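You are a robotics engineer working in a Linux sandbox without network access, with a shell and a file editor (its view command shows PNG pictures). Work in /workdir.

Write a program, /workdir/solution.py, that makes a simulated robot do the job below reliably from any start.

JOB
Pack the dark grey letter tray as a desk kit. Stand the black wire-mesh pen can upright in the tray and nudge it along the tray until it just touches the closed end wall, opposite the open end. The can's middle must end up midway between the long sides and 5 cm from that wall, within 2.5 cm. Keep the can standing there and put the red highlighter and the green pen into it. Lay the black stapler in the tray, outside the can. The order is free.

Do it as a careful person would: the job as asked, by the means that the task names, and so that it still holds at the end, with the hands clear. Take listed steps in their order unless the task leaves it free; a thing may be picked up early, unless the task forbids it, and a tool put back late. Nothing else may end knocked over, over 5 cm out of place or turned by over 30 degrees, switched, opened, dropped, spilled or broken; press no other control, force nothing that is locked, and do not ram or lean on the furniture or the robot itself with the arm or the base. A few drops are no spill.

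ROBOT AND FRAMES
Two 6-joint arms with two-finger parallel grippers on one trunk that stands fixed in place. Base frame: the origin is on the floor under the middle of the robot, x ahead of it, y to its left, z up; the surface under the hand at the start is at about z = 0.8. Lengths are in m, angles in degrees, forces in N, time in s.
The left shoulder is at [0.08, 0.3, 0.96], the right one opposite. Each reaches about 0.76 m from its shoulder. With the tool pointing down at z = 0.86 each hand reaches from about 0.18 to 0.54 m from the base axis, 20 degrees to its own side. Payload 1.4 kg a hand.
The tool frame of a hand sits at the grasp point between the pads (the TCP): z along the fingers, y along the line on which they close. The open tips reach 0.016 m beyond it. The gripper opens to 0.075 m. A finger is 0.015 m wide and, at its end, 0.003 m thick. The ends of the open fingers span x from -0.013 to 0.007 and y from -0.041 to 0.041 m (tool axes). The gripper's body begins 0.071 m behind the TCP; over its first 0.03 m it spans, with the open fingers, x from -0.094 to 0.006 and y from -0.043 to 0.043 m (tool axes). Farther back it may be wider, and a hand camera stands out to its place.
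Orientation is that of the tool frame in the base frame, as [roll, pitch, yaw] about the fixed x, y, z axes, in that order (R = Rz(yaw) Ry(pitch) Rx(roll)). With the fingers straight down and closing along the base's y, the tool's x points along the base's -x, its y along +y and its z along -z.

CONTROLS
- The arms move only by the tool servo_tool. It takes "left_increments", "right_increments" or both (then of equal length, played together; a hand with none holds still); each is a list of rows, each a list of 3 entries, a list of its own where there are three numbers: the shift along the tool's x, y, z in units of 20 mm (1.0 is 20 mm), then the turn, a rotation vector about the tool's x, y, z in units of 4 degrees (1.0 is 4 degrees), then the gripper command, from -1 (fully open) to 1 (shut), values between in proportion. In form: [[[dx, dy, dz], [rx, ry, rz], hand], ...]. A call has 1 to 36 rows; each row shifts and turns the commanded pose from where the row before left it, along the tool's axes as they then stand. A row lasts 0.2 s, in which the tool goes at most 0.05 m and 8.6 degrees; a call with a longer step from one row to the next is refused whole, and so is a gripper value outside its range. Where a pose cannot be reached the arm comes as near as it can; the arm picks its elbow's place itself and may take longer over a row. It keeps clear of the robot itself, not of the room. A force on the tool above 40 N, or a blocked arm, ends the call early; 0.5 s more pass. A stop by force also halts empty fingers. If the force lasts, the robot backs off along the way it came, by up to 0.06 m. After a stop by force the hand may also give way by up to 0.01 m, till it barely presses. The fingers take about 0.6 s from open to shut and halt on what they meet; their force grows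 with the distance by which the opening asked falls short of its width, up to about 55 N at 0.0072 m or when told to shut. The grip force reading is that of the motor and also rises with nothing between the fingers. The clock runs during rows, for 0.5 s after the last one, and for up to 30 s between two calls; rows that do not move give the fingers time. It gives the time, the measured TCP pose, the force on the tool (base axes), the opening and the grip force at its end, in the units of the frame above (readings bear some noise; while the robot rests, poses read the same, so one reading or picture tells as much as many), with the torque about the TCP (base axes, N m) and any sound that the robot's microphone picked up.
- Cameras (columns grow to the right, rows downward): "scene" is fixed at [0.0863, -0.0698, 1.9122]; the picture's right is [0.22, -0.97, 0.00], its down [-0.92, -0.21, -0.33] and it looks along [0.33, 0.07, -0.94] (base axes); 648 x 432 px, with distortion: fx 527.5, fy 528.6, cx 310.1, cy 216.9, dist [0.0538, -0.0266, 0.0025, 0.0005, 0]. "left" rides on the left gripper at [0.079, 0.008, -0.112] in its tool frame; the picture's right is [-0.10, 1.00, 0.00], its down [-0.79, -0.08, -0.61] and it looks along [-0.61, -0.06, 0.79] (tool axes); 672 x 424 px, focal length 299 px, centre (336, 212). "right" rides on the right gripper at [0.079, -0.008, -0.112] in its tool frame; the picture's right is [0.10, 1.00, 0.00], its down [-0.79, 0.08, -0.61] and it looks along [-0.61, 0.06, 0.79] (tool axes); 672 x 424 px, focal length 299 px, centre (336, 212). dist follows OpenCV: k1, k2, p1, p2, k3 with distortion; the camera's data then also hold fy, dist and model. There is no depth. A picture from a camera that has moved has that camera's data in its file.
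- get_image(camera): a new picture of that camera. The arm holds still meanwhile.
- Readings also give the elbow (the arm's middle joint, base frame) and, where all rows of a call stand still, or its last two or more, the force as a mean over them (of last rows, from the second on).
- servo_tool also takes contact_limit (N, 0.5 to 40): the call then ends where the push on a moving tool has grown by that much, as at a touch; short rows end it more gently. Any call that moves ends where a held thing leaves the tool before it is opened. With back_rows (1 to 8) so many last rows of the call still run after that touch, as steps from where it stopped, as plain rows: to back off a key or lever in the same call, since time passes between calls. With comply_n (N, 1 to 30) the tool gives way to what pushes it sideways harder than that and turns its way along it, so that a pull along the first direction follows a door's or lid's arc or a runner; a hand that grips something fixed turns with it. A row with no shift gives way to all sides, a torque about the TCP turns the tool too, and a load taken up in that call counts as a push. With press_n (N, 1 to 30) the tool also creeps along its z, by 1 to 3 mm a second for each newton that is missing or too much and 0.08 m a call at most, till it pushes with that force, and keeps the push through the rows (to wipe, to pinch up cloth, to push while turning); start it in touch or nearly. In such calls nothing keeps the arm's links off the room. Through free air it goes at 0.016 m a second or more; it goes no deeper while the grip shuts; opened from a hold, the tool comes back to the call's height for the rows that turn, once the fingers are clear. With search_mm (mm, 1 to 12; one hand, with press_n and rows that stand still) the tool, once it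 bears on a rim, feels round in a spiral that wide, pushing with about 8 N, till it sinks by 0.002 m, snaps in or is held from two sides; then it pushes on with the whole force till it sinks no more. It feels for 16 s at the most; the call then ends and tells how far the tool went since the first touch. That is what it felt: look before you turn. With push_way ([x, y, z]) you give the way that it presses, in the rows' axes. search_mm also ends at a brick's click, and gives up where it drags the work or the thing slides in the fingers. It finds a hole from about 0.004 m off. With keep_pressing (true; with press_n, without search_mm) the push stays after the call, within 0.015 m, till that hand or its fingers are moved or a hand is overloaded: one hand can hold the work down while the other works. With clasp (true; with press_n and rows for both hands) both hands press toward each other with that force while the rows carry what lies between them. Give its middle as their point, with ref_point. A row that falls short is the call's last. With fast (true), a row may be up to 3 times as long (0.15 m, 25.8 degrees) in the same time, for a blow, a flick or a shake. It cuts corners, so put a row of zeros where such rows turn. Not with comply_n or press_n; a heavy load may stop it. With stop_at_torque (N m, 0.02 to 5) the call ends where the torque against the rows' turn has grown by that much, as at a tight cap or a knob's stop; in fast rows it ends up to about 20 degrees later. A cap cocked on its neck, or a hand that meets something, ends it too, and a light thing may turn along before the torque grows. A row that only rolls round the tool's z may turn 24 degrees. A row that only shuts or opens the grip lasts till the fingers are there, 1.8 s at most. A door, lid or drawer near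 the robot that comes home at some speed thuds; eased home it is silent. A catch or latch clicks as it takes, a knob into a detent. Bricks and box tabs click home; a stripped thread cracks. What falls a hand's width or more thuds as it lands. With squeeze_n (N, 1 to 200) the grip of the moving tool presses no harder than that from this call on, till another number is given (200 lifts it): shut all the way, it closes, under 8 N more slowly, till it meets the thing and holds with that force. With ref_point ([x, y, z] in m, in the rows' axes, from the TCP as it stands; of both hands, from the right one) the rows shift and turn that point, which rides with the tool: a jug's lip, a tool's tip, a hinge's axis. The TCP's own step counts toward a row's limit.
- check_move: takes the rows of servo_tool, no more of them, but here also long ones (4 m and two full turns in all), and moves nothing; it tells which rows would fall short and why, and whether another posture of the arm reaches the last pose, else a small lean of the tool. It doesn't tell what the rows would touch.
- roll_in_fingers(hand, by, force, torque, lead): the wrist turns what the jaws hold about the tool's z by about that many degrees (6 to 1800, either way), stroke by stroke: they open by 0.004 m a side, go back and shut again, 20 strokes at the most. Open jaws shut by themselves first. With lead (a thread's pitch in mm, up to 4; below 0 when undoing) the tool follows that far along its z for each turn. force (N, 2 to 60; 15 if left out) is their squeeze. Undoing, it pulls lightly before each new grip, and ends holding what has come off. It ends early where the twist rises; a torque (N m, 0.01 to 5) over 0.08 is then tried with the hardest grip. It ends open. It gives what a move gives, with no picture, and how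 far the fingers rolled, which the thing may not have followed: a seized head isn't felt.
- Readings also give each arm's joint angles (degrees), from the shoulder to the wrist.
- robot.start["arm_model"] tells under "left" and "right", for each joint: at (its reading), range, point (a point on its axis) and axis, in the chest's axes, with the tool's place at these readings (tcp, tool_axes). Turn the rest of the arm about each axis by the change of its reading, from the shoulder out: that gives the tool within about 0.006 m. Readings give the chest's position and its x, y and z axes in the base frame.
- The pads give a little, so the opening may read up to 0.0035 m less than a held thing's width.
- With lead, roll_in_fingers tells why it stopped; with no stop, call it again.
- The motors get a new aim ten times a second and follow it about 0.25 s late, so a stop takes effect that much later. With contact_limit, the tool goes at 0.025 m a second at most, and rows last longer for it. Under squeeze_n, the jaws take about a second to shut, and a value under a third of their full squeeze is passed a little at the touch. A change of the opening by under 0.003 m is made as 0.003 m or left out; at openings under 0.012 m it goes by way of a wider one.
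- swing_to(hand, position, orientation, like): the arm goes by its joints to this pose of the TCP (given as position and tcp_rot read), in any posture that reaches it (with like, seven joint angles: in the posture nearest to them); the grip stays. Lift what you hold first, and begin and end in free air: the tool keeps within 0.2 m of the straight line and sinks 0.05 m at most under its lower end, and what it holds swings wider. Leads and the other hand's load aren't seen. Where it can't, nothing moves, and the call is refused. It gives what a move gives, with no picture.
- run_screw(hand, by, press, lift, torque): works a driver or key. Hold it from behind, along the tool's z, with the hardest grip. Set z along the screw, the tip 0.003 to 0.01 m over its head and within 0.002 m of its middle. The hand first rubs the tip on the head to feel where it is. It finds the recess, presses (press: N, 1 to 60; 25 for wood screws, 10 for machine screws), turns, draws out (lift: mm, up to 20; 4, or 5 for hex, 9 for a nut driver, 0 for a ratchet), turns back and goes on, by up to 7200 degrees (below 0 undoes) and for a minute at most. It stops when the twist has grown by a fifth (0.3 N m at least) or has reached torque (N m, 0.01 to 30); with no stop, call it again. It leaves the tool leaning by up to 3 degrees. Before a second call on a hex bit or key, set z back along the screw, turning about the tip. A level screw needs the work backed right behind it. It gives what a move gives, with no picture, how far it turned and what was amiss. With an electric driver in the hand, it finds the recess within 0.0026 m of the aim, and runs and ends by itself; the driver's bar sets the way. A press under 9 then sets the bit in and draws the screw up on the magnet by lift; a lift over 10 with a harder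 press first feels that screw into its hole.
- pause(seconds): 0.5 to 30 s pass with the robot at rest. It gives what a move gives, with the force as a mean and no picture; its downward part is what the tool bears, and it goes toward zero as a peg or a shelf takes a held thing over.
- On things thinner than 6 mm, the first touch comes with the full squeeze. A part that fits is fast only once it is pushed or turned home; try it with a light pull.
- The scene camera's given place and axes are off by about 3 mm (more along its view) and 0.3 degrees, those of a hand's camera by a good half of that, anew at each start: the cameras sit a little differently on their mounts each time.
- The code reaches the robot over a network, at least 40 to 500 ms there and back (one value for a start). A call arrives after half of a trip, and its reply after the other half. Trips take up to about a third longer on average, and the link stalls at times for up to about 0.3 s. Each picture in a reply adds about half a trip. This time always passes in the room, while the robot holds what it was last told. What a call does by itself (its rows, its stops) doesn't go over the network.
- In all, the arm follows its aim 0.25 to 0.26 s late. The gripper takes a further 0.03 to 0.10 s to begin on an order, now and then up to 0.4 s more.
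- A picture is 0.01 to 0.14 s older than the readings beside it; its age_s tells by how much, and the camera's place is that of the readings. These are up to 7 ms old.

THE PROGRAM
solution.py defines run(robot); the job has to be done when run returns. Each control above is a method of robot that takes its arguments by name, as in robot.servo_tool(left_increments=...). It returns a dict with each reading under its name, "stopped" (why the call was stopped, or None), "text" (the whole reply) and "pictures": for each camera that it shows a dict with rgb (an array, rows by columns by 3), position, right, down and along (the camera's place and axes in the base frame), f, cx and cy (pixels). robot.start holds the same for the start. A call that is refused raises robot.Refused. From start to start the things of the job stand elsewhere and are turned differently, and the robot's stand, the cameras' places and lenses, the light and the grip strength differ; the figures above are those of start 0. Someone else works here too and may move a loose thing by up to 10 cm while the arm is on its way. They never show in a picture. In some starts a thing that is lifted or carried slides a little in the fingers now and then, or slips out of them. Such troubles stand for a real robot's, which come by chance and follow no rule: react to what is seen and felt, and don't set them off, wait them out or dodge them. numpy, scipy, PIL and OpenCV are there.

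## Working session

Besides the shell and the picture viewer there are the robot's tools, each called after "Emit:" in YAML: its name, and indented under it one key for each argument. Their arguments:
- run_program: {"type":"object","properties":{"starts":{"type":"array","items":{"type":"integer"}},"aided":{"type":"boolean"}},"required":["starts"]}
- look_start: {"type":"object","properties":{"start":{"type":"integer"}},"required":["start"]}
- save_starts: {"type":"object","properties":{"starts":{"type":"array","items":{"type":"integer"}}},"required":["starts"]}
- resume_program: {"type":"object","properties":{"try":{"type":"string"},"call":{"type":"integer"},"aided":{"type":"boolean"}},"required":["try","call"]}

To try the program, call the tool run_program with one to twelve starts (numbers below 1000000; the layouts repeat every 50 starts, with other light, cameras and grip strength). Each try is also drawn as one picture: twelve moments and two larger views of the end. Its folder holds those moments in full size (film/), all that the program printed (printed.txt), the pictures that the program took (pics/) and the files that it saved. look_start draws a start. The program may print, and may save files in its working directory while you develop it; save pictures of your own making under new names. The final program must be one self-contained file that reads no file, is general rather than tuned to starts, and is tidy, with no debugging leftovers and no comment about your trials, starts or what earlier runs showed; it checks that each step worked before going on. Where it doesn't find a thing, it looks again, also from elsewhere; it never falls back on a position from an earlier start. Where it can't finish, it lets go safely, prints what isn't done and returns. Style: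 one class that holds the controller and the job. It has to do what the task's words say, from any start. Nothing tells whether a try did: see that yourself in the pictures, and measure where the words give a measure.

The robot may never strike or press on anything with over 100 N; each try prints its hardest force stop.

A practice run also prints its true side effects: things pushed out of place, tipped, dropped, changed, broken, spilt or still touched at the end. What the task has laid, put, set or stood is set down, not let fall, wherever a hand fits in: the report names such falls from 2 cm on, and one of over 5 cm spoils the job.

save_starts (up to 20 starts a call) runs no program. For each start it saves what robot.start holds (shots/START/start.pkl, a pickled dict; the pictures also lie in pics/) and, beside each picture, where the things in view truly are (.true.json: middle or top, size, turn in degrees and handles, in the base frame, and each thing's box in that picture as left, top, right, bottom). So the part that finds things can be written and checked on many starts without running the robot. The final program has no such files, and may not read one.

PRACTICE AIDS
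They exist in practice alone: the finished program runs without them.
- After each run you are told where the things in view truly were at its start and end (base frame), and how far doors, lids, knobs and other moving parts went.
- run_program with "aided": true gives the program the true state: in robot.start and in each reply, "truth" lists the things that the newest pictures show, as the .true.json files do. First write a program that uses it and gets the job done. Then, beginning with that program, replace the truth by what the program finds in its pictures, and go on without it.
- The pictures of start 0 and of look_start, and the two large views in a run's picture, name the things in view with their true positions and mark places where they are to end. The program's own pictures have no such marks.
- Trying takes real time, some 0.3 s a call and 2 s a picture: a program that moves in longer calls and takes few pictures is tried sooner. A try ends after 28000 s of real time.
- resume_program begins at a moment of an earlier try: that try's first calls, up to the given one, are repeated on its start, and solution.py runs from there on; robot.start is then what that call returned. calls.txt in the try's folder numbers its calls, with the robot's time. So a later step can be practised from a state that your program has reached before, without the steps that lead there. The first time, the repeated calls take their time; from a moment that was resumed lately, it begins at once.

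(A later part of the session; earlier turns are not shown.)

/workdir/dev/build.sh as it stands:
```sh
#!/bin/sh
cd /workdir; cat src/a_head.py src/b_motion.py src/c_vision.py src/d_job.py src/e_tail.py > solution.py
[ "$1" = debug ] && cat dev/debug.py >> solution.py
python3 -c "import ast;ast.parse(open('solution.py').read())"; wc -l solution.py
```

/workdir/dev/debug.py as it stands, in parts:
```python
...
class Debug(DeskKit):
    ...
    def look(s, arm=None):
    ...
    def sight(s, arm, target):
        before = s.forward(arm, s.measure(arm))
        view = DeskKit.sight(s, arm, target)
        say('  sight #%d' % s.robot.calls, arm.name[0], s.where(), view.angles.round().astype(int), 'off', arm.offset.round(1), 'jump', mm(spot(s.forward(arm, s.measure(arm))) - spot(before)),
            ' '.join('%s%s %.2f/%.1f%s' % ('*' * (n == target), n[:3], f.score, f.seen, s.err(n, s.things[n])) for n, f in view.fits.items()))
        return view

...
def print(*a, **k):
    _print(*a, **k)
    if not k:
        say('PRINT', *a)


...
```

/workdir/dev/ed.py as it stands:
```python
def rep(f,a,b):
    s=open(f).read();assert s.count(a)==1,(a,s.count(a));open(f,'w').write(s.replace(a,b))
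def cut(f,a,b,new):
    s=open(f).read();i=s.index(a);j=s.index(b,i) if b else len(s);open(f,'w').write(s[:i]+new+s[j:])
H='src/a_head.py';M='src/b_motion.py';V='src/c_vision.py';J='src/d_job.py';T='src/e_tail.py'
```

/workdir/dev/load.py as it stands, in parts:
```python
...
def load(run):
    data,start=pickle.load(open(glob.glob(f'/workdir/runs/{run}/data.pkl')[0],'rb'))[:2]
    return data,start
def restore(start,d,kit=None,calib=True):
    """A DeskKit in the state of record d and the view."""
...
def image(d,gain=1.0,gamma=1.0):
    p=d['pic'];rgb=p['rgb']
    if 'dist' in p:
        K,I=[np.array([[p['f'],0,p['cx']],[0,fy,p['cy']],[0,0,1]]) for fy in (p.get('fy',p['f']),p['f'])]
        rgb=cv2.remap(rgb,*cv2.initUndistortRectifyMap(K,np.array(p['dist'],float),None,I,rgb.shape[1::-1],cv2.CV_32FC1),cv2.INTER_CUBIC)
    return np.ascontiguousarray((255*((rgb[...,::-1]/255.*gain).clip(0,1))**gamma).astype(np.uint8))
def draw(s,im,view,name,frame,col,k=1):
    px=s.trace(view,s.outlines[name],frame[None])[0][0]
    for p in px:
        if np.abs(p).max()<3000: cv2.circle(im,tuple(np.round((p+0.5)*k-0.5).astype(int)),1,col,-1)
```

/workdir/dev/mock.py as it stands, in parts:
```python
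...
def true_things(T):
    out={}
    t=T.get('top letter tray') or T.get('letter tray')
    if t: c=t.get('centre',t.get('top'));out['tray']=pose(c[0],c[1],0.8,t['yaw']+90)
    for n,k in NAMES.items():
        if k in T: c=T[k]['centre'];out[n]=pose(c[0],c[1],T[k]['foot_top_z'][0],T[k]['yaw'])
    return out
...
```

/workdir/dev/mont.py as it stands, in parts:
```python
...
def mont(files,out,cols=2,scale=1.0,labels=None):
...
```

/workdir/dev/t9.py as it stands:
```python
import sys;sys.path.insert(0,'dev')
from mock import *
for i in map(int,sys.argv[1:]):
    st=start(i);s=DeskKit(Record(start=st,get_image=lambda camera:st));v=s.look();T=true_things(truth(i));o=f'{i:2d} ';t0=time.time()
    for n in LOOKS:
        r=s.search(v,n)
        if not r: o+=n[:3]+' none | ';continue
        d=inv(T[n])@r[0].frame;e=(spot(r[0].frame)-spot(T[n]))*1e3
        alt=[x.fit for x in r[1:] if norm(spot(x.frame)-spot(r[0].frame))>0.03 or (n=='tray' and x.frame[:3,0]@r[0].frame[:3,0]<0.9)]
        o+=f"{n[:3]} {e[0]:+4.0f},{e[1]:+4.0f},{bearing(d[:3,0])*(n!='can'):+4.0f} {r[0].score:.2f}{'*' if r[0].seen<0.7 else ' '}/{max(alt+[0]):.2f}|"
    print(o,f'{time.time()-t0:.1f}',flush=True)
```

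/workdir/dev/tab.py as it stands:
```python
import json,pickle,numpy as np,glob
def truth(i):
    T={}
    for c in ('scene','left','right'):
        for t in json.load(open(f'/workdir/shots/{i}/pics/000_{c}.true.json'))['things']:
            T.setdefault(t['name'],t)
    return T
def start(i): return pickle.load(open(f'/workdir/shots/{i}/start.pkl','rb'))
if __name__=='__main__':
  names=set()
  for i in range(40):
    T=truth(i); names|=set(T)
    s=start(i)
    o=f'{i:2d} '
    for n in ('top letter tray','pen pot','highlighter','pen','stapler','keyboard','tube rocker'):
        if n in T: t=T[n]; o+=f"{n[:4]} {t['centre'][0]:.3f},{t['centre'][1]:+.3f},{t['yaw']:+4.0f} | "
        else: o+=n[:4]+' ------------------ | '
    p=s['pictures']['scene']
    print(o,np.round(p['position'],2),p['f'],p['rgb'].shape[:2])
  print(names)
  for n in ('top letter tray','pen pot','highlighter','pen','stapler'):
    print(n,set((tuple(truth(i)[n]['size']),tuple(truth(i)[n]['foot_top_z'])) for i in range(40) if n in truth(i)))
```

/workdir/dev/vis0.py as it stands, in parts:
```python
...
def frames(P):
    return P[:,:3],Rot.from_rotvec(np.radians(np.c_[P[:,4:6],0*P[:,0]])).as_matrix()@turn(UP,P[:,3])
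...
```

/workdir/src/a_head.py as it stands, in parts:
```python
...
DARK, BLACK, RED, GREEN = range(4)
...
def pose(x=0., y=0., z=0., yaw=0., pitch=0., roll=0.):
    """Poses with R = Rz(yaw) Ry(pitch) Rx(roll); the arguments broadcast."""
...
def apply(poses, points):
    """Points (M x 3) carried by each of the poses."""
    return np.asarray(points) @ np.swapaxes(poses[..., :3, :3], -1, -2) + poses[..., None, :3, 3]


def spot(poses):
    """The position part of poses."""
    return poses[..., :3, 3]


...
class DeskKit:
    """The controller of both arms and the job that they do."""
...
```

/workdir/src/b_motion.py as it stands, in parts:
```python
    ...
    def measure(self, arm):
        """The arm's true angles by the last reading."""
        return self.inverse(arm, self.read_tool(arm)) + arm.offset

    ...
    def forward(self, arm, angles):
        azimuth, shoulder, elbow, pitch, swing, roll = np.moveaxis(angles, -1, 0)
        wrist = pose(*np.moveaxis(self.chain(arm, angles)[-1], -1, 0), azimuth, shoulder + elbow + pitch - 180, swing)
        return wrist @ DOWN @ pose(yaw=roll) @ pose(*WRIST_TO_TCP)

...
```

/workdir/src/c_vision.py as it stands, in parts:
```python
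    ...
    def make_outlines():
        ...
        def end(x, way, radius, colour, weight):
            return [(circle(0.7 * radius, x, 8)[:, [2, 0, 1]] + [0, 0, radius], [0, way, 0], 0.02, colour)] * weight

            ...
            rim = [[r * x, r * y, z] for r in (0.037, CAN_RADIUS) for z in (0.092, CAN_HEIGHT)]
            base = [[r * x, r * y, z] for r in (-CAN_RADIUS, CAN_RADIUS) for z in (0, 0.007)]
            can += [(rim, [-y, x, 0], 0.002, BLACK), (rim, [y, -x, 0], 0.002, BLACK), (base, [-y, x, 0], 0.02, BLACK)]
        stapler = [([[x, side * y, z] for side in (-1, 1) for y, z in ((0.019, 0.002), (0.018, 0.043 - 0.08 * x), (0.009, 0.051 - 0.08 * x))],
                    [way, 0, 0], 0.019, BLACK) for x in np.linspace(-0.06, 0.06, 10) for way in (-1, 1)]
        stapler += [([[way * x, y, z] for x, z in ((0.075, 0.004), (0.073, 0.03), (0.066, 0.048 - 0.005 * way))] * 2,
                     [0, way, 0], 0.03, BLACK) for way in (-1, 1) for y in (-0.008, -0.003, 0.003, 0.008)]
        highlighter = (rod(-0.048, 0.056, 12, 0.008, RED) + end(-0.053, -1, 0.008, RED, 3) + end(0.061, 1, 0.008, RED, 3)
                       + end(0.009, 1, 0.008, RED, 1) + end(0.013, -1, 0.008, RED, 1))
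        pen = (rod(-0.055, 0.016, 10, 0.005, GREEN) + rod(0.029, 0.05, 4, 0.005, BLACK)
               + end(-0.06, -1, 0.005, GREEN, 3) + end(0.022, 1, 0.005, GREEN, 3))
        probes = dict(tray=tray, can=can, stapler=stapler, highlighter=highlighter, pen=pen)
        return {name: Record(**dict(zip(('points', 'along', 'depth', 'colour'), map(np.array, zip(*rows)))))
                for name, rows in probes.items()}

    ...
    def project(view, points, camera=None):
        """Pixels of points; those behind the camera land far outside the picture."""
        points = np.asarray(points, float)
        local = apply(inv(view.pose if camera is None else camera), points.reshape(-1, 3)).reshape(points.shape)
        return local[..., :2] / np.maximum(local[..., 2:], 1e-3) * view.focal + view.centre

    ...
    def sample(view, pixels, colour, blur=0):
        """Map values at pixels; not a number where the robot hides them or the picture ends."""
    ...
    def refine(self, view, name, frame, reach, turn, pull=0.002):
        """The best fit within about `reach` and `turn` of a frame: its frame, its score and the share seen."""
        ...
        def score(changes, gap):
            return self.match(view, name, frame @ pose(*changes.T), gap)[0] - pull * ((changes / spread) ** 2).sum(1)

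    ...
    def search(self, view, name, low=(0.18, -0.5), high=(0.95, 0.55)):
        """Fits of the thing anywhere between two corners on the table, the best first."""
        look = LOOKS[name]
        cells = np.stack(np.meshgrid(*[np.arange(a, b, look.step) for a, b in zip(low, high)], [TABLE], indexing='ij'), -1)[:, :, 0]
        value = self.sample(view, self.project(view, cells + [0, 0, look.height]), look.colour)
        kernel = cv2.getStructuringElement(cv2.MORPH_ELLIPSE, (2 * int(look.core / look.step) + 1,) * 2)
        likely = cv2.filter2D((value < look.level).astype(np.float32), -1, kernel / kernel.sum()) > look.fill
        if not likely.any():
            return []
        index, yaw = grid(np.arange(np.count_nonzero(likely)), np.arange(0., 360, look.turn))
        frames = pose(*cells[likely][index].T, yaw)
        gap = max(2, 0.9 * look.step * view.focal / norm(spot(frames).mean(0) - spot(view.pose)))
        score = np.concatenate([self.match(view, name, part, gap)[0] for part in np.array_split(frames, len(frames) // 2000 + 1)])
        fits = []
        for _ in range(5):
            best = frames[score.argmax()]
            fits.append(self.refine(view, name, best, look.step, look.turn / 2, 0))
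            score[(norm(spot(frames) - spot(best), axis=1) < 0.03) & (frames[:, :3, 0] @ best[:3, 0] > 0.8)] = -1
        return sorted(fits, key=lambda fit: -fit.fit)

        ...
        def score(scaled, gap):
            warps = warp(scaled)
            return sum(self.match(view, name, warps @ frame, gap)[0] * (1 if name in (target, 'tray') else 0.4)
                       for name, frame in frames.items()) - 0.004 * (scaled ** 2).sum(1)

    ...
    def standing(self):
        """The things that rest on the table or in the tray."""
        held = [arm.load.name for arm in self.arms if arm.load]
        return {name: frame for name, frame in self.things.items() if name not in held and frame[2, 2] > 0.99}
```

```bash
cd /workdir && export OMP_NUM_THREADS=1 OPENBLAS_NUM_THREADS=1; cat > dev/t13.py <<'E'
import sys;sys.path.insert(0,'dev')
from mock import *
P=[]
for i in range(40):
    st=start(i);s=DeskKit(Record(start=st,get_image=lambda camera:st));v=s.look();T=true_things(truth(i))
    f=s.refine(v,'highlighter',T['highlighter'],0.004,2,0).frame
    g=s.refine(v,'highlighter',f@pose(0.008,yaw=180),0.003,1,0)
    f=s.refine(v,'highlighter',f,0.002,1,0)
    x=np.linspace(-0.07,0.07,57);pts=np.c_[x,0*x,0*x+0.014]
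    p=s.sample(v,s.project(v,apply(f.frame,pts))[None],RED)[0];P.append(p)
    print(i,'%.2f %.2f'%(f.score,g.score),end=' | ')
print();print(np.c_[x,np.nanmedian(P,0),np.nanstd(P,0)].T.round(2))
E
python3 dev/t13.py
```

```text
0 0.68 0.67 | 1 0.58 0.59 | 2 0.59 0.59 | 3 0.64 0.65 | 4 0.65 0.65 | 5 0.63 0.62 | 6 0.59 0.59 | 7 0.63 0.63 | 8 0.58 0.59 | 9 0.63 0.63 | 10 0.59 0.58 | 11 0.66 0.66 | 12 0.60 0.60 | 13 0.64 0.64 | 14 0.66 0.65 | 15 0.64 0.64 | 16 0.65 0.65 | 17 0.67 0.67 | 18 0.59 0.59 | 19 0.57 0.57 | 20 0.63 0.63 | 21 0.61 0.61 | 22 0.63 0.63 | 23 0.61 0.61 | 24 0.65 0.65 | 25 0.58 0.58 | 26 0.63 0.63 | 27 0.61 0.61 | 28 0.64 0.65 | 29 0.61 0.60 | 30 0.62 0.61 | 31 0.61 0.60 | 32 0.63 0.62 | 33 0.55 0.54 | 34 0.67 0.67 | 35 0.59 0.60 | 36 0.63 0.63 | 37 0.64 0.63 | 38 0.61 0.61 | 39 0.62 0.62 | 
[[-0.07 -0.07 -0.06 -0.06 -0.06 -0.06 -0.06 -0.05 -0.05 -0.05 -0.05 -0.04 -0.04 -0.04 -0.04 -0.03 -0.03 -0.03 -0.03 -0.02 -0.02 -0.02 -0.02 -0.01 -0.01 -0.01 -0.01 -0.    0.    0.    0.    0.01
   0.01  0.01  0.02  0.02  0.02  0.02  0.02  0.03  0.03  0.03  0.03  0.04  0.04  0.04  0.04  0.05  0.05  0.05  0.05  0.06  0.06  0.06  0.06  0.07  0.07]
 [ 0.95  0.95  0.95  0.95  0.95  0.95  0.86  0.66  0.51  0.47  0.47  0.47  0.47  0.46  0.47  0.47  0.46  0.46  0.46  0.46  0.46  0.46  0.46  0.47  0.46  0.46  0.46  0.46  0.46  0.45  0.45  0.45
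   0.48  0.55  0.7   0.72  0.58  0.48  0.45  0.45  0.45  0.45  0.46  0.45  0.45  0.45  0.45  0.45  0.46  0.47  0.48  0.54  0.71  0.89  0.95  0.95  0.95]
 [ 0.    0.    0.    0.    0.    0.02  0.05  0.07  0.06  0.04  0.04  0.04  0.03  0.03  0.03  0.03  0.04  0.04  0.05  0.05  0.05  0.05  0.05  0.04  0.03  0.03  0.03  0.03  0.03  0.03  0.03  0.04
   0.04  0.06  0.04  0.05  0.06  0.05  0.04  0.04  0.04  0.04  0.04  0.04  0.04  0.04  0.04  0.04  0.04  0.04  0.04  0.08  0.1   0.08  0.03  0.01  0.  ]]
```

```bash
cd /workdir && export OMP_NUM_THREADS=1 OPENBLAS_NUM_THREADS=1; python3 - <<'E'
import sys;sys.path.insert(0,'dev')
from ed import *
rep(V,"+ end(0.009, 1, 0.008, RED, 1) + end(0.013, -1, 0.008, RED, 1))","+ [([[0.016 - 0.002 * way, 0, 0.015]] * 8, [0, way, 0], 0.02, RED) for way in (-1, 1)] * 3)")
rep(V,'''            score[(norm(spot(frames) - spot(best), axis=1) < 0.03) & (frames[:, :3, 0] @ best[:3, 0] > 0.8)] = -1
''','''            for seen in (best, fits[-1].frame):
                score[(norm(spot(frames) - spot(seen), axis=1) < 0.03) & (frames[:, :3, 0] @ seen[:3, 0] > 0.8)] = -1
''')
E
python3 dev/t13.py | head -1; python3 dev/t9.py 1 3 4 6 7 8 9 | cut -c1-140;  dev/build.sh debug
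```

```text
0 0.68 0.60 | 1 0.62 0.52 | 2 0.53 0.52 | 3 0.65 0.58 | 4 0.67 0.57 | 5 0.65 0.56 | 6 0.60 0.52 | 7 0.65 0.56 | 8 0.59 0.52 | 9 0.65 0.56 | 10 0.58 0.49 | 11 0.67 0.58 | 12 0.58 0.53 | 13 0.65 0.57 | 14 0.67 0.59 | 15 0.64 0.58 | 16 0.65 0.66 | 17 0.69 0.60 | 18 0.62 0.52 | 19 0.56 0.50 | 20 0.63 0.56 | 21 0.62 0.56 | 22 0.64 0.56 | 23 0.60 0.54 | 24 0.66 0.58 | 25 0.58 0.51 | 26 0.64 0.56 | 27 0.59 0.54 | 28 0.66 0.58 | 29 0.60 0.54 | 30 0.61 0.55 | 31 0.60 0.53 | 32 0.62 0.55 | 33 0.56 0.48 | 34 0.63 0.67 | 35 0.62 0.53 | 36 0.63 0.56 | 37 0.66 0.57 | 38 0.62 0.54 | 39 0.62 0.55 | 
 1 tra   -3,  -0,  -1 0.80 /0.65|can   -2,  -0,  -0 0.53 /0.24|sta   -5,  +3,  +0 0.85*/0.39|hig   -7,  -0,  -0 0.62 /0.36|pen   -3,  +4,  +
 3 tra   -4,  -6,  -1 0.70 /0.50|can   -3,  -4,  +0 0.49 /0.24|sta   +1,  -1,-176 0.98*/0.41|hig   -2,  -1,  -0 0.65 /0.37|pen   -3,  -2,  +
 4 tra   -2,  -3,  +0 0.67 /0.53|can   +1,  -0,  -0 0.52 /0.21|sta   +2,  -4,  +0 0.87*/0.50|hig   -0,  -1,  -0 0.67 /0.45|pen   -1,  -3,  -
 6 tra   +0,  -1,  +0 0.73 /0.58|can   -1,  +1,  -0 0.44 /0.26|sta   -3,  +0,  -0 0.82 /0.47|hig   -3,  +0,  +0 0.60 /0.35|pen   -1,  +2,  +
 7 tra   -1,  -2,  +1 0.80 /0.66|can   -0,  -2,  +0 0.36 /0.14|sta -138,-308, -99 0.41 /0.36|hig   -1,  -4,  -0 0.65 /0.37|pen   +1,  -1,  +
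 8 tra   +2,  -5,  -0 0.57 /0.51|can   +0,  -1,  -0 0.43 /0.28|sta   -0,  -4,  -1 0.82 /0.46|hig   +0,  -0,  +1 0.60 /0.35|pen   +1,  +0,  +
 9 tra   +5,  +4,  +1 0.84 /0.70|can   +8,  +4,  -0 0.43 /0.26|sta +220,+162,-136 0.68*/0.44|hig   +8,  +2,  -0 0.65 /0.43|pen   +8,  +2,  +
1348 solution.py
```

Emit:
run_program:
  starts: [1,3,8,21]
  aided: true

```text
start 1: the program ran to its end; ended at 387 s after 163 calls; force stops 0; side effects: none; picture: runs/009_start1/film.png
truly, at the start (base frame, m): pen pot middle [0.693, -0.175, 0.849], turned 151.0 degrees; letter tray top [0.672, 0.047, 0.804], turned 93.0 degrees; highlighter middle [0.424, -0.196, 0.808], turned -167.0 degrees; pen middle [0.426, 0.024, 0.805], turned -89.0 degrees; stapler middle [0.427, 0.265, 0.816], turned -109.0 degrees; stapler arm middle [0.427, 0.264, 0.841], turned to -0.0 degrees (shut 0.0, open 9.0); folded cleaning cloth middle [0.498, -0.428, 0.803], its own corners [[0.416, -0.351, 0.801], [0.416, -0.358, 0.803], [0.42, -0.358, 0.804], [0.427, -0.354, 0.805]], 27% lying open; keyboard middle [0.486, 0.61, 0.813], turned -88.0 degrees; top letter tray middle [0.672, 0.047, 0.835], turned 93.0 degrees; blood counter tube drawer middle [0.708, 0.56, 0.902], slid to 0.0 (shut 0.0, open 0.11)
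truly, at the end (base frame, m): pen pot middle [0.548, 0.039, 0.853], turned 163.0 degrees; letter tray top [0.672, 0.046, 0.804], turned 93.0 degrees; highlighter middle [0.555, 0.045, 0.869], turned 42.0 degrees; pen middle [0.524, 0.043, 0.877], turned -178.0 degrees; stapler middle [0.705, 0.051, 0.82], turned 157.0 degrees; keyboard middle [0.486, 0.61, 0.813], turned -88.0 degrees; folded cleaning cloth middle [0.498, -0.428, 0.803], its own corners [[0.416, -0.351, 0.801], [0.416, -0.358, 0.803], [0.42, -0.358, 0.804], [0.427, -0.354, 0.805]], 27% lying open
truly, parts that move: stapler arm turns from 0 (shut) to 9 (open) degrees: -0 at the start, -0 to -0 on the way, -0 at the end; blood counter tube drawer slides from 0 (shut) to 110 (open) mm: 0 at the start, 0 to 0 on the way, 0 at the end; blood counter control key slides from 0 (shut) to 2 (open) mm: -0 at the start, -0 to -0 on the way, -0 at the end; blood counter clean key slides from 0 (shut) to 2 (open) mm: -0 at the start, -0 to -0 on the way, -0 at the end; blood counter lyse feed arm turns from 0 (shut) to 90 (open) degrees: -0 at the start, -0 to -0 on the way, -0 at the end; blood counter count key slides from 0 (shut) to 2 (open) mm: -0 at the start, -0 to -0 on the way, -0 at the end; tube rocker cradle turns from -22 (shut) to 22 (open) degrees: 0 at the start, 0 to 0 on the way, 0 at the end; tube rocker power switch turns from -12 (shut) to 12 (open) degrees: -12 at the start, -12 to -12 on the way, -12 at the end
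The desk kit is packed.

start 3: the program ran to its end; ended at 346 s after 170 calls; force stops 0; side effects: none; picture: runs/009_start3/film.png
truly, at the start (base frame, m): pen pot middle [0.69, -0.003, 0.849], turned -89.0 degrees; letter tray top [0.67, 0.249, 0.804], turned -86.0 degrees; highlighter middle [0.435, -0.102, 0.808], turned 46.0 degrees; pen middle [0.364, 0.038, 0.805], turned 84.0 degrees; stapler middle [0.398, 0.347, 0.816], turned -4.0 degrees; stapler arm middle [0.399, 0.347, 0.841], turned to -0.0 degrees (shut 0.0, open 9.0); folded cleaning cloth middle [0.448, -0.328, 0.803], its own corners [[0.366, -0.251, 0.801], [0.366, -0.258, 0.803], [0.37, -0.258, 0.804], [0.377, -0.254, 0.805]], 27% lying open; sponge middle [0.62, -0.35, 0.816]; top letter tray middle [0.67, 0.249, 0.835], turned -86.0 degrees; tube rocker power switch middle [0.681, -0.505, 0.821], turned to -12.0 degrees (shut -12.0, open 12.0); tip cabinet top drawer middle [0.553, -0.528, 0.613], slid to 0.0 (shut 0.0, open 0.4); tube rocker middle [0.77, -0.4, 0.852], turned -90.0 degrees; tube rocker cradle middle [0.78, -0.4, 0.894], turned to 0.0 degrees (shut -22.0, open 22.0); blood counter control key middle [0.638, 0.585, 1.025], slid to -0.0 (shut 0.0, open 0.002); blood counter clean key middle [0.638, 0.585, 1.06], slid to -0.0 (shut 0.0, open 0.002); blood counter tube drawer middle [0.658, 0.66, 0.902], slid to 0.0 (shut 0.0, open 0.11)
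truly, at the end (base frame, m): pen pot middle [0.795, 0.251, 0.853], turned -91.0 degrees; highlighter middle [0.81, 0.251, 0.869], turned 18.0 degrees; pen middle [0.805, 0.27, 0.875], turned -147.0 degrees; stapler middle [0.614, 0.262, 0.82], turned -16.0 degrees; folded cleaning cloth middle [0.448, -0.328, 0.803], its own corners [[0.366, -0.251, 0.801], [0.366, -0.258, 0.803], [0.37, -0.258, 0.804], [0.377, -0.254, 0.805]], 27% lying open; blood counter control key middle [0.638, 0.585, 1.025], slid to -0.0 (shut 0.0, open 0.002); blood counter clean key middle [0.638, 0.585, 1.06], slid to -0.0 (shut 0.0, open 0.002); keyboard middle [0.505, 0.751, 0.813], turned -88.0 degrees
truly, parts that move: stapler arm turns from 0 (shut) to 9 (open) degrees: -0 at the start, -0 to -0 on the way, -0 at the end; tube rocker power switch turns from -12 (shut) to 12 (open) degrees: -12 at the start, -12 to -12 on the way, -12 at the end; tip cabinet top drawer slides from 0 (shut) to 400 (open) mm: 0 at the start, 0 to 0 on the way, 0 at the end; tube rocker cradle turns from -22 (shut) to 22 (open) degrees: 0 at the start, 0 to 0 on the way, 0 at the end; blood counter control key slides from 0 (shut) to 2 (open) mm: -0 at the start, -0 to -0 on the way, -0 at the end; blood counter clean key slides from 0 (shut) to 2 (open) mm: -0 at the start, -0 to -0 on the way, -0 at the end; blood counter tube drawer slides from 0 (shut) to 110 (open) mm: 0 at the start, 0 to 0 on the way, 0 at the end; blood counter count key slides from 0 (shut) to 2 (open) mm: -0 at the start, -0 to -0 on the way, -0 at the end
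Trouble: found no way to move the pen
Trouble: found no way to move the pen
Trouble: found no way to move the highlighter
Trouble: found no way to move the highlighter
Trouble: found no way to move the highlighter
Trouble: found no way to move the pen
Not done: highlighter, pen

start 8: the program ran to its end; ended at 533 s after 263 calls; force stops 0; side effects: none; picture: runs/009_start8/film.png
truly, at the start (base frame, m): pen pot middle [0.585, -0.255, 0.849], turned 53.0 degrees; letter tray top [0.596, 0.113, 0.804], turned -71.0 degrees; highlighter middle [0.483, -0.162, 0.808], turned 103.0 degrees; pen middle [0.368, -0.204, 0.805], turned -24.0 degrees; stapler middle [0.325, 0.183, 0.816], turned 60.0 degrees; stapler arm middle [0.326, 0.184, 0.841], turned to -0.0 degrees (shut 0.0, open 9.0); folded cleaning cloth middle [0.398, -0.428, 0.803], its own corners [[0.316, -0.351, 0.801], [0.316, -0.358, 0.803], [0.32, -0.358, 0.804], [0.327, -0.354, 0.805]], 27% lying open; sponge middle [0.57, -0.45, 0.816]; keyboard middle [0.455, 0.521, 0.813], turned -88.0 degrees; top letter tray middle [0.596, 0.113, 0.835], turned -71.0 degrees; blood counter tube drawer middle [0.608, 0.56, 0.902], slid to 0.0 (shut 0.0, open 0.11); tube rocker middle [0.72, -0.5, 0.852], turned -90.0 degrees; tube rocker cradle middle [0.73, -0.5, 0.894], turned to 0.0 degrees (shut -22.0, open 22.0); tube rocker power switch middle [0.631, -0.605, 0.821], turned to -12.0 degrees (shut -12.0, open 12.0); counter's lyse bottle middle [0.785, 0.385, 0.884], turned -90.0 degrees; blood counter lyse feed arm middle [0.801, 0.385, 0.958], turned to -0.0 degrees (shut 0.0, open 90.0)
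truly, at the end (base frame, m): pen pot middle [0.718, 0.148, 0.853], turned 84.0 degrees; letter tray top [0.6, 0.111, 0.804], turned -71.0 degrees; highlighter middle [0.711, 0.154, 0.865], turned -170.0 degrees; pen middle [0.726, 0.147, 0.866], turned -140.0 degrees; stapler middle [0.563, 0.088, 0.82], turned -25.0 degrees; stapler arm middle [0.564, 0.087, 0.845], turned to -0.0 degrees (shut 0.0, open 9.0); top letter tray middle [0.6, 0.111, 0.835], turned -71.0 degrees; blood counter lyse feed arm middle [0.801, 0.385, 0.958], turned to -0.0 degrees (shut 0.0, open 90.0); folded cleaning cloth middle [0.398, -0.428, 0.803], its own corners [[0.316, -0.351, 0.801], [0.316, -0.358, 0.803], [0.32, -0.358, 0.804], [0.327, -0.354, 0.805]], 27% lying open; counter's lyse bottle middle [0.785, 0.385, 0.884], turned -90.0 degrees; blood counter tube drawer middle [0.608, 0.56, 0.902], slid to 0.0 (shut 0.0, open 0.11); keyboard middle [0.455, 0.521, 0.813], turned -88.0 degrees; blood counter diluent feed arm middle [0.903, 0.385, 0.958], turned to -0.0 degrees (shut 0.0, open 90.0); counter's diluent bottle middle [0.887, 0.385, 0.884], turned -90.0 degrees; sponge middle [0.57, -0.45, 0.816]
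truly, parts that move: stapler arm turns from 0 (shut) to 9 (open) degrees: -0 at the start, -0 to -0 on the way, -0 at the end; blood counter tube drawer slides from 0 (shut) to 110 (open) mm: 0 at the start, 0 to 0 on the way, 0 at the end; tube rocker cradle turns from -22 (shut) to 22 (open) degrees: 0 at the start, 0 to 0 on the way, 0 at the end; tube rocker power switch turns from -12 (shut) to 12 (open) degrees: -12 at the start, -12 to -12 on the way, -12 at the end; blood counter lyse feed arm turns from 0 (shut) to 90 (open) degrees: -0 at the start, -0 to -0 on the way, -0 at the end; blood counter control key slides from 0 (shut) to 2 (open) mm: -0 at the start, -0 to -0 on the way, -0 at the end; blood counter clean key slides from 0 (shut) to 2 (open) mm: -0 at the start, -0 to -0 on the way, -0 at the end; blood counter count key slides from 0 (shut) to 2 (open) mm: -0 at the start, -0 to -0 on the way, -0 at the end
Trouble: the right hand does not see the can where it was
Trouble: found no way to move the highlighter
Trouble: found no way to move the highlighter
Trouble: no clear way for the left arm
Trouble: found no way to move the pen
Trouble: found no way to move the pen
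Not done: pen

start 21: the program ran to its end; ended at 502 s after 208 calls; force stops 0; side effects: none; picture: runs/009_start21/film.png
truly, at the start (base frame, m): pen pot middle [0.606, -0.206, 0.849], turned 52.0 degrees; letter tray top [0.695, 0.083, 0.804], turned 36.0 degrees; highlighter middle [0.383, -0.162, 0.808], turned -156.0 degrees; pen middle [0.394, 0.038, 0.805], turned -63.0 degrees; stapler middle [0.375, 0.205, 0.816], turned -101.0 degrees; stapler arm middle [0.375, 0.204, 0.841], turned to -0.0 degrees (shut 0.0, open 9.0); folded cleaning cloth middle [0.448, -0.378, 0.803], its own corners [[0.366, -0.301, 0.801], [0.366, -0.308, 0.803], [0.37, -0.308, 0.804], [0.377, -0.304, 0.805]], 27% lying open; sponge middle [0.62, -0.4, 0.816]; keyboard middle [0.505, 0.582, 0.813], turned -88.0 degrees; blood counter control key middle [0.638, 0.535, 1.025], slid to -0.0 (shut 0.0, open 0.002); top letter tray middle [0.695, 0.083, 0.835], turned 36.0 degrees; blood counter clean key middle [0.638, 0.535, 1.06], slid to -0.0 (shut 0.0, open 0.002); tube rocker power switch middle [0.681, -0.555, 0.821], turned to -12.0 degrees (shut -12.0, open 12.0); blood counter tube drawer middle [0.658, 0.61, 0.902], slid to 0.0 (shut 0.0, open 0.11); tube rocker middle [0.77, -0.45, 0.852], turned -90.0 degrees; tube rocker cradle middle [0.78, -0.45, 0.894], turned to 0.0 degrees (shut -22.0, open 22.0)
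truly, at the end (base frame, m): pen pot middle [0.621, 0.184, 0.853], turned 90.0 degrees; letter tray top [0.695, 0.084, 0.804], turned 36.0 degrees; highlighter middle [0.64, 0.179, 0.869], turned -7.0 degrees; pen middle [0.598, 0.184, 0.875], turned -171.0 degrees; stapler middle [0.375, 0.205, 0.816], turned -101.0 degrees; folded cleaning cloth middle [0.448, -0.378, 0.803], its own corners [[0.366, -0.301, 0.801], [0.366, -0.308, 0.803], [0.37, -0.308, 0.804], [0.377, -0.304, 0.805]], 27% lying open; keyboard middle [0.505, 0.582, 0.813], turned -88.0 degrees; stapler arm middle [0.375, 0.204, 0.841], turned to -0.0 degrees (shut 0.0, open 9.0); blood counter control key middle [0.638, 0.535, 1.025], slid to -0.0 (shut 0.0, open 0.002); blood counter clean key middle [0.638, 0.535, 1.06], slid to -0.0 (shut 0.0, open 0.002); blood counter count key middle [0.638, 0.6, 1.06], slid to -0.0 (shut 0.0, open 0.002)
truly, parts that move: stapler arm turns from 0 (shut) to 9 (open) degrees: -0 at the start, -0 to -0 on the way, -0 at the end; blood counter control key slides from 0 (shut) to 2 (open) mm: -0 at the start, -0 to -0 on the way, -0 at the end; blood counter clean key slides from 0 (shut) to 2 (open) mm: -0 at the start, -0 to -0 on the way, -0 at the end; tube rocker power switch turns from -12 (shut) to 12 (open) degrees: -12 at the start, -12 to -12 on the way, -12 at the end; blood counter tube drawer slides from 0 (shut) to 110 (open) mm: 0 at the start, 0 to 0 on the way, 0 at the end; tube rocker cradle turns from -22 (shut) to 22 (open) degrees: 0 at the start, 0 to 0 on the way, 0 at the end; blood counter count key slides from 0 (shut) to 2 (open) mm: -0 at the start, -0 to -0 on the way, -0 at the end; tip cabinet top drawer slides from 0 (shut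) to 400 (open) mm: 0 at the start, 0 to 0 on the way, 0 at the end
Trouble: the left hand does not see the stapler where it was
Trouble: the left hand does not see the stapler where it was
Trouble: the left hand does not see the stapler where it was
Trouble: the left hand does not see the stapler where it was
Trouble: found no way to move the pen
Trouble: found no way to move the pen
Trouble: found no way to move the pen
Not done: stapler, pen
```

```bash
cd /workdir && grep -v '^    #' runs/009_start21/log.txt | cut -c1-230
```

```text
SURVEY #5 tra 0.63[4 2]+0 | can 0.47[5 2] | sta 0.84[5 2]-0 | hig 0.63[4 3]-0 | pen 0.66[6 4]-0 [] can in tray [-180 242 0] true [-181 242 0]
  sight #9 l show<calibrate<_run_code [-29  11  80  53  17 -24] off [-1.  -0.6  0.3 -0.6  3.2  6.7] jump [1 7 5] *tra 0.55/0.9[5 4]+0 can 0.55/1.0[5 1]
  sight #12 l show<calibrate<_run_code [-12  29  92   9  -3   0] off [-1.  -0.3  0.  -0.5  2.9  5.6] jump [0 -2 -1] *tra 0.55/0.9[4 4]+0 can 0.08/0.3[5 1]
  sight #16 r show<calibrate<_run_code [ 18  17  76  41  18 -10] off [ 0.2  1.1  0.1  2.  -1.9  0.9] jump [-4 -4 -15] *tra 0.66/0.9[4 3]+0 sta 0.50/0.1[5 2]-0
  sight #19 r show<calibrate<_run_code [ 37  29  82  17 -16  17] off [ 0.1  1.9 -2.1  3.7 -2.  -0.5] jump [3 -1 3] *tra 0.53/0.9[3 4]+0 can 0.49/0.2[3 -1]
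SURVEY #22 tra 0.63[4 2]+0 | can 0.47[5 2] | sta 0.84[5 2]-0 | hig 0.63[4 3]-0 | pen 0.67[6 4]-0 [] can in tray [-180 243 0] true [-181 242 0]
PLAN can right 2.5 stand None
  sight #26 r show<approach<pick [ 11  19 100  -2 -12 -37] off [ 0.4  2.6 -2.6  3.7 -1.6  0.2] jump [2 5 -2] tra 0.43/0.6[4 2]+0 *can 0.46/0.8[3 2]
  sight #30 r descend<pick [ 14  25 104 -16  -2   2] off [ 0.2  2.9 -3.7  4.6 -1.5  0.1] jump [2 -1 1] tra 0.31/0.5[4 2]+0 *can 0.57/0.7[2 2]
  MOVED #34 pen pot [606 -206 849] by [5 7 1] yaw 52.0 57.0 tilt 1
  load #36 can 0.50/0.5 change [-5 0 6] [-2. -2.  1.] before held-err [-3 -4 5] tilt 2/1 after held-err [6 -1 5] tilt 2/1
  sight #39 r show<approach<put [ 18  56  51   9   1 -46] off [ 0.5  2.8 -3.9  5.  -1.8 -0.1] jump [-1 3 3] *tra 0.38/0.6[4 2]+0
  load #42 can 0.54/0.5 change [-4 0 7] [-1. -2. -0.] before held-err [-6 0 5] tilt 6/7 after held-err [2 6 6] tilt 8/7
  sight #44 r descend<put [39 64 37 10 -1  1] off [ 0.3  3.  -3.8  5.1 -1.9  0.3] jump [1 -2 -5] *tra 0.60/0.3[3 2]+0
  release can [638 121 854] yaw 83.0 tilt 2 foot 0.803
  released can [639 121 853] yaw 85.0 tilt 0 foot 0.804
SURVEY #52 tra 0.64[5 2]+0 | can 0.43[6 2] | sta 0.85[5 2]-0 | hig 0.63[4 3]-0 | pen 0.66[6 4]-0 ['can'] can in tray [63 22 5] true [64 23 4]
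NUDGE from [63 22 5]
  sight #56 l show<approach<nudge<nudge [-20  51  42  39   5  61] off [-0.8 -0.  -0.  -0.7  2.8  6. ] jump [2 2 -1] tra 0.84/0.4[5 3]+0 *can 0.49/1.0[5 1]
  sight #60 l descend<nudge<nudge [-25  57  41  40   4  51] off [-0.8  0.2 -0.4 -0.8  2.7  6.1] jump [1 -1 0] tra 0.81/0.4[4 4]+0 *can 0.63/0.6[4 1] hig 0.06/0.1[4 3]-0
  sight #64 l nudge<nudge<_run_code [-25  59  47  34   4  51] off [-1.   0.4 -0.8 -0.6  2.5  6. ] jump [-1 -4 -0] tra 0.75/0.4[4 5]+0 *can 0.61/0.6[3 2]
  MOVED #66 pen pot [638 122 853] by [-10 41 0] yaw 85.0 89.0 tilt 0
  MOVED #67 pen pot [628 163 853] by [-7 21 0] yaw 89.0 91.0 tilt 0
  push left 0.6 w 0.059 [-25.  56.  54.  30.   5.  59.] [650 87 890]
SURVEY #71 tra 0.65[5 2]+0 | can 0.39[7 1] | sta 0.84[5 2]-0 | hig 0.63[4 3]-0 | pen 0.67[6 4]-0 ['can', 'nudge'] can in tray [122 -1 5] true [124 1 4]
PLAN stapler left 2.3 stand None
  sight #75 l show<approach<pick [  1  12  93  82 -15  77] off [-0.6 -0.5  0.2 -1.4  2.4  6.3] jump [-1 2 0] tra 0.49/0.4[5 1]+0 can 0.33/0.8[6 1] *sta 0.67/1.0[6 3]-0 hig 0.57/0.4[4 3]-0 pen 0.60/1.0[8 4]+0
  sight #79 l descend<pick [  3  24 101  71 -49 104] off [-0.8 -0.5  0.3 -1.5  2.3  6.2] jump [-0 -1 -0] tra 0.49/0.3[5 1]+0 *sta 0.26/0.7[6 3]-0 hig 0.34/0.8[4 3]-0 pen 0.48/1.0[7 4]+1
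PRINT Trouble: the left hand does not see the stapler where it was
SURVEY #83 tra 0.65[5 2]+0 | can 0.39[7 1] | sta 0.84[5 2]-0 | hig 0.63[4 3]-0 | pen 0.66[7 4]-0 ['can', 'nudge'] can in tray [123 -1 5] true [124 1 4]
PLAN stapler left 2.3 stand None
  sight #87 l show<approach<pick [  0  20  93  74 -26  58] off [-1.3 -0.1 -0.4 -1.1  2.7  5.5] jump [1 -2 1] tra 0.50/0.3[5 2]+0 can 0.33/0.8[6 3] *sta 0.63/1.0[5 2]-0 hig 0.59/0.4[3 3]-0 pen 0.53/1.0[7 3]+0
  sight #91 l descend<pick [  4  24 102  71 -50 105] off [-1.4 -0.1 -0.5 -1.1  2.6  5.7] jump [1 -1 0] tra 0.47/0.3[5 2]+0 *sta 0.29/0.7[5 2]-0 hig 0.34/0.9[3 3]-0 pen 0.48/1.0[6 3]+1
PRINT Trouble: the left hand does not see the stapler where it was
SURVEY #95 tra 0.64[4 2]+0 | can 0.35[8 2] | sta 0.84[5 2]-0 | hig 0.63[4 3]-0 | pen 0.67[6 4]+0 ['can', 'nudge'] can in tray [123 -2 5] true [124 1 4]
PLAN stapler left 2.3 stand None
  sight #99 l show<approach<pick [ -2  16  94  82 -22  74] off [-0.6 -0.6  0.2 -1.5  2.5  6.4] jump [-1 4 -0] tra 0.32/0.3[5 1]+0 can 0.29/0.3[7 1] *sta 0.65/0.9[6 4]-0 hig 0.44/1.0[4 3]-0 pen 0.54/1.0[7 4]+0
  sight #103 l descend<pick [  3  25 101  72 -50 104] off [-0.8 -0.6  0.3 -1.3  2.5  6.2] jump [-2 -1 -0] tra 0.55/0.3[5 2]+0 *sta 0.27/0.7[6 4]-0 hig 0.38/0.7[5 3]-0 pen 0.48/1.0[6 3]+1
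PRINT Trouble: the left hand does not see the stapler where it was
SURVEY #107 tra 0.64[4 2]+0 | can 0.37[7 1] | sta 0.84[5 2]-0 | hig 0.63[4 3]-0 | pen 0.66[6 4]+0 ['can', 'nudge'] can in tray [122 -1 5] true [124 1 4]
PLAN stapler left 2.3 stand None
  sight #112 l show<approach<pick [  5  17  90  81 -30  89] off [-0.4 -0.6  0.2 -1.1  2.4  6.5] jump [-0 2 1] tra 0.56/0.4[5 2]+0 can 0.39/0.6[6 1] *sta 0.66/0.9[5 3]-0 hig 0.43/1.0[4 3]-0 pen 0.52/1.0[7 4]+1
  sight #116 l descend<pick [  3  24 101  71 -50 104] off [-0.6 -0.5  0.1 -1.1  2.5  6.3] jump [-0 -0 -1] tra 0.53/0.3[6 2]+0 *sta 0.22/0.7[5 3]-0 hig 0.36/0.8[4 3]-0 pen 0.48/1.0[6 4]+1
PRINT Trouble: the left hand does not see the stapler where it was
SURVEY #120 tra 0.64[4 2]+0 | can 0.36[7 1] | sta 0.85[5 2]-0 | hig 0.63[4 3]-0 | pen 0.67[6 4]+0 ['can', 'nudge'] can in tray [123 -1 5] true [124 1 4]
PLAN highlighter left 1.7 stand None
  sight #125 l show<approach<pick [-67  65  31  76  16  81] off [ 0.1 -0.1  0.4 -1.   2.5  6.9] jump [5 5 -5] *hig 0.66/1.0[4 3]+0
  sight #129 l descend<pick [-69  68  32  73  14  80] off [-0.1 -0.3  0.3 -0.8  2.5  6.9] jump [-1 -1 2] *hig 0.71/0.9[4 4]+0
  MOVED #133 highlighter [383 -162 808] by [0 0 2] yaw -156.0 -156.0 tilt 0
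  load #135 highlighter 0.77/0.8 change [-5 -1 8] [  0. -16.  -0.] before held-err [5 6 5] tilt 2/1 after held-err [-1 0 -17] tilt 16/1
  sight #139 l show<approach<put [-19  15 106   3  -4 -59] off [-1.  -0.2 -0.4  0.2  2.4  6.1] jump [-3 -8 2] tra 0.58/0.5[5 2]+0 *can 0.60/1.0[6 2]
  load #142 highlighter 0.80/0.8 change [-4 -0 8] [  0. -15.  -1.] before held-err [1 4 4] tilt 93/93 after held-err [21 1 11] tilt 108/93
  sight #144 l descend<put [-13  24 109 -30   6  -9] off [-0.9 -0.  -0.3  0.4  2.6  6.2] jump [-0 2 -3] tra 0.72/0.1[5 2]+0
  release highlighter [636 179 870] yaw 178.0 tilt 94 foot 0.808
  MOVED #148 highlighter [636 179 870] by [8 -1 -1] yaw 178.0 -11.0 tilt 86
  MOVED #149 highlighter [644 178 869] by [-2 1 0] yaw -11.0 -10.0 tilt 89
  released highlighter [642 179 869] yaw -10.0 tilt 89 foot 0.808
  MOVED #150 highlighter [642 179 869] by [-2 0 0] yaw -10.0 -7.0 tilt 90
SURVEY #151 tra 0.65[4 2]+0 | can 0.38[8 1] | sta 0.84[5 2]-0 | hig 1.00[-20 -3]+16(in can) | pen 0.66[6 4]-0 ['can', 'highlighter', 'nudge'] can in tray [122 -2 5] true [124 1 4]
PLAN pen left 0.1 stand None
  sight #155 l show<approach<pick [-36  53  39  81   8  24] off [-0.7  0.1 -0.8 -0.5  2.6  7.1] jump [6 -1 1] tra 0.57/0.4[5 3]+0 can 0.48/0.4[7 0] *pen 0.65/1.0[5 5]-0
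  sight #159 l descend<pick [-41  64  37  80  -3  14] off [-0.5  0.  -0.8 -0.4  2.7  7.2] jump [1 2 1] tra 0.18/0.3[5 3]+0 *pen 0.77/0.7[5 4]-0
  load #165 pen 0.80/0.6 change [-1 -0 1] [ 0. -7.  0.] before held-err [3 7 4] tilt 3/4 after held-err [5 4 -4] tilt 10/4
  sight #168 l show<approach<put [-21  23 136 -60  -1 -62] off [-0.8  0.5 -1.   0.   2.9  6.9] jump [-1 -2 -5] tra 0.43/0.7[5 2]+0 *can 0.28/1.0[7 1]
  load #171 pen 0.68/0.5 change [4 0 -0] [ 0. -2.  0.] before held-err [4 9 1] tilt 92/93 after held-err [6 9 -3] tilt 94/93
  sight #173 l descend<put [-11  23 122 -56  -1  -6] off [-0.8  0.5 -1.   0.   2.9  6.9] jump [0 0 0] 
  release pen [619 187 880] yaw -164.0 tilt 92 foot 0.809
  MOVED #177 pen [619 187 880] by [-21 -3 -5] yaw -164.0 -171.0 tilt 109
  released pen [598 184 875] yaw -171.0 tilt 109 foot 0.806
SCOUT pen
  sight #183 l scout<scout<survey<survey [-9 13 86 50  3 -9] off [-0.6 -0.1 -0.5 -0.3  2.2  6.4] jump [-1 -1 2] *tra 0.52/0.8[6 1]+0 can 0.41/0.9[7 1] pen 0.00/1.0[25 12]+25
SURVEY #184 tra 0.65[4 2]+0 | can 0.40[8 1] | sta 0.84[5 2]-0 | hig 1.00[-10 8]-27(in can) | pen 0.00 | pen 0.56[109 -26]+148 ['can', 'highlighter', 'nudge'] can in tray [124 -1 5] true [124 1 4]
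PRINT Trouble: found no way to move the pen
SCOUT pen
  sight #188 l scout<scout<survey<survey [-13  22  82  39  -4  -1] off [-0.2  0.1 -0.8  0.1  1.6  6.7] jump [0 2 -0] *tra 0.59/0.8[5 0]+0 can 0.46/0.9[6 1] pen 0.44/1.0[110 -25]+149
SURVEY #189 tra 0.65[4 2]+0 | can 0.38[8 1] | sta 0.84[5 2]-0 | hig 1.00[15 -6]+122(in can) | pen 0.00 | pen 0.51[98 -19]+150 ['can', 'highlighter', 'nudge'] can in tray [124 -1 5] true [124 1 4]
PRINT Trouble: found no way to move the pen
SCOUT pen
  sight #193 l scout<scout<survey<survey [-12  19  83  40  -1  -3] off [-0.1  0.  -0.8  0.1  1.7  6.6] jump [-0 1 0] *tra 0.54/0.8[5 2]+0 can 0.43/0.9[6 2] pen 0.46/1.0[99 -21]+149
SURVEY #194 tra 0.65[5 2]+0 | can 0.38[7 1] | sta 0.84[5 2]-0 | hig 1.00[-19 1]+3(in can) | pen 0.00 | pen 0.48[100 -23]+147 ['can', 'highlighter', 'nudge'] can in tray [124 -1 5] true [124 1 4]
PRINT Trouble: found no way to move the pen
SCOUT pen
  sight #198 l scout<scout<survey<survey [-13  24  81  38  -2  -5] off [-0.2  0.3 -1.1  0.2  1.3  6.9] jump [1 -2 -0] *tra 0.56/0.8[5 -1]+0 can 0.47/0.9[7 1] pen 0.40/1.0[101 -20]+148
SURVEY #199 tra 0.65[5 2]+0 | can 0.36[9 1] | sta 0.84[5 2]-0 | hig 1.00[-20 5]-162(in can) | pen 0.00 | pen 0.47[99 -16]+155 ['can', 'highlighter', 'nudge'] can in tray [125 -2 5] true [124 1 4]
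  sight #202 l show<inspect<inspect [-10  17  83  43   0  -3] off [-0.2  0.4 -1.1  0.2  1.4  6.8] jump [0 1 -0] tra 0.54/0.8[5 -1]+0 *can 0.39/1.0[6 1] pen 0.08/1.0[99 -16]+155
INSPECT [125 -1 6]
SCOUT pen
  sight #207 l scout<scout<survey<survey [-11  22  85  35  -2   1] off [-0.2  0.4 -1.1  0.2  1.7  6.4] jump [0 0 -0] *tra 0.68/0.9[6 2]-0 can 0.42/0.9[7 2] pen 0.08/1.0[99 -16]+155
SURVEY #208 tra 0.65[5 2]+0 | can 0.33[9 2] | sta 0.84[5 2]-0 | hig 1.00[8 8]+114(in can) | pen 0.00 | pen 0.47[107 -33]+143 ['can', 'highlighter', 'inspection', 'nudge'] can in tray [124 -0 5] true [124 1 4]
PRINT Not done: stapler, pen
```

```bash
cd /workdir && export OMP_NUM_THREADS=1 OPENBLAS_NUM_THREADS=1; cat > dev/s1.py <<'E'
from load import *
ims=[];lab=[]
for run,tags in [(a.split(':')[0],a.split(':')[1].split(',')) for a in sys.argv[1:]]:
    data,start=load(run)
    for d in data:
        if d['tag'] in tags or str(d['call']) in tags:
            s,arm,v=restore(start,d);im=image(d,1,0.6)
            if d['tag']=='sight':
                s.look=lambda a:v;s.sight(arm,'tray')
            im[v.hidden>0]=(im[v.hidden>0]*0.8+[40,0,0]).astype(np.uint8)
            k=1
            if d['cam']=='scene':
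                c=s.project(v,spot(s.things['tray'])[None])[0].astype(int);x0,y0=max(c[0]-112,0),max(c[1]-71,0);k=3
                im=cv2.resize(im[y0:y0+141,x0:x0+224],None,fx=3,fy=3,interpolation=cv2.INTER_CUBIC);v.centre=v.centre-[x0,y0]
            T=dict(s.standing())
            if d.get('held'): T.pop(d['held']['name'],None);T[d['held']['name']]=s.forward(arm,s.measure(arm))@inv(d['held']['grasp'])
            for n,f in T.items(): draw(s,im,v,n,f,(0,0,255),k)
            ims.append(im);lab.append(f"{run} #{d['call']} {d['tag']}")
mont(ims[:6],'v/m.png',2,1.0,lab);print(len(ims))
E
python3 dev/s1.py 009_start21:79,135,165,183,36,180
```

```text
6
```

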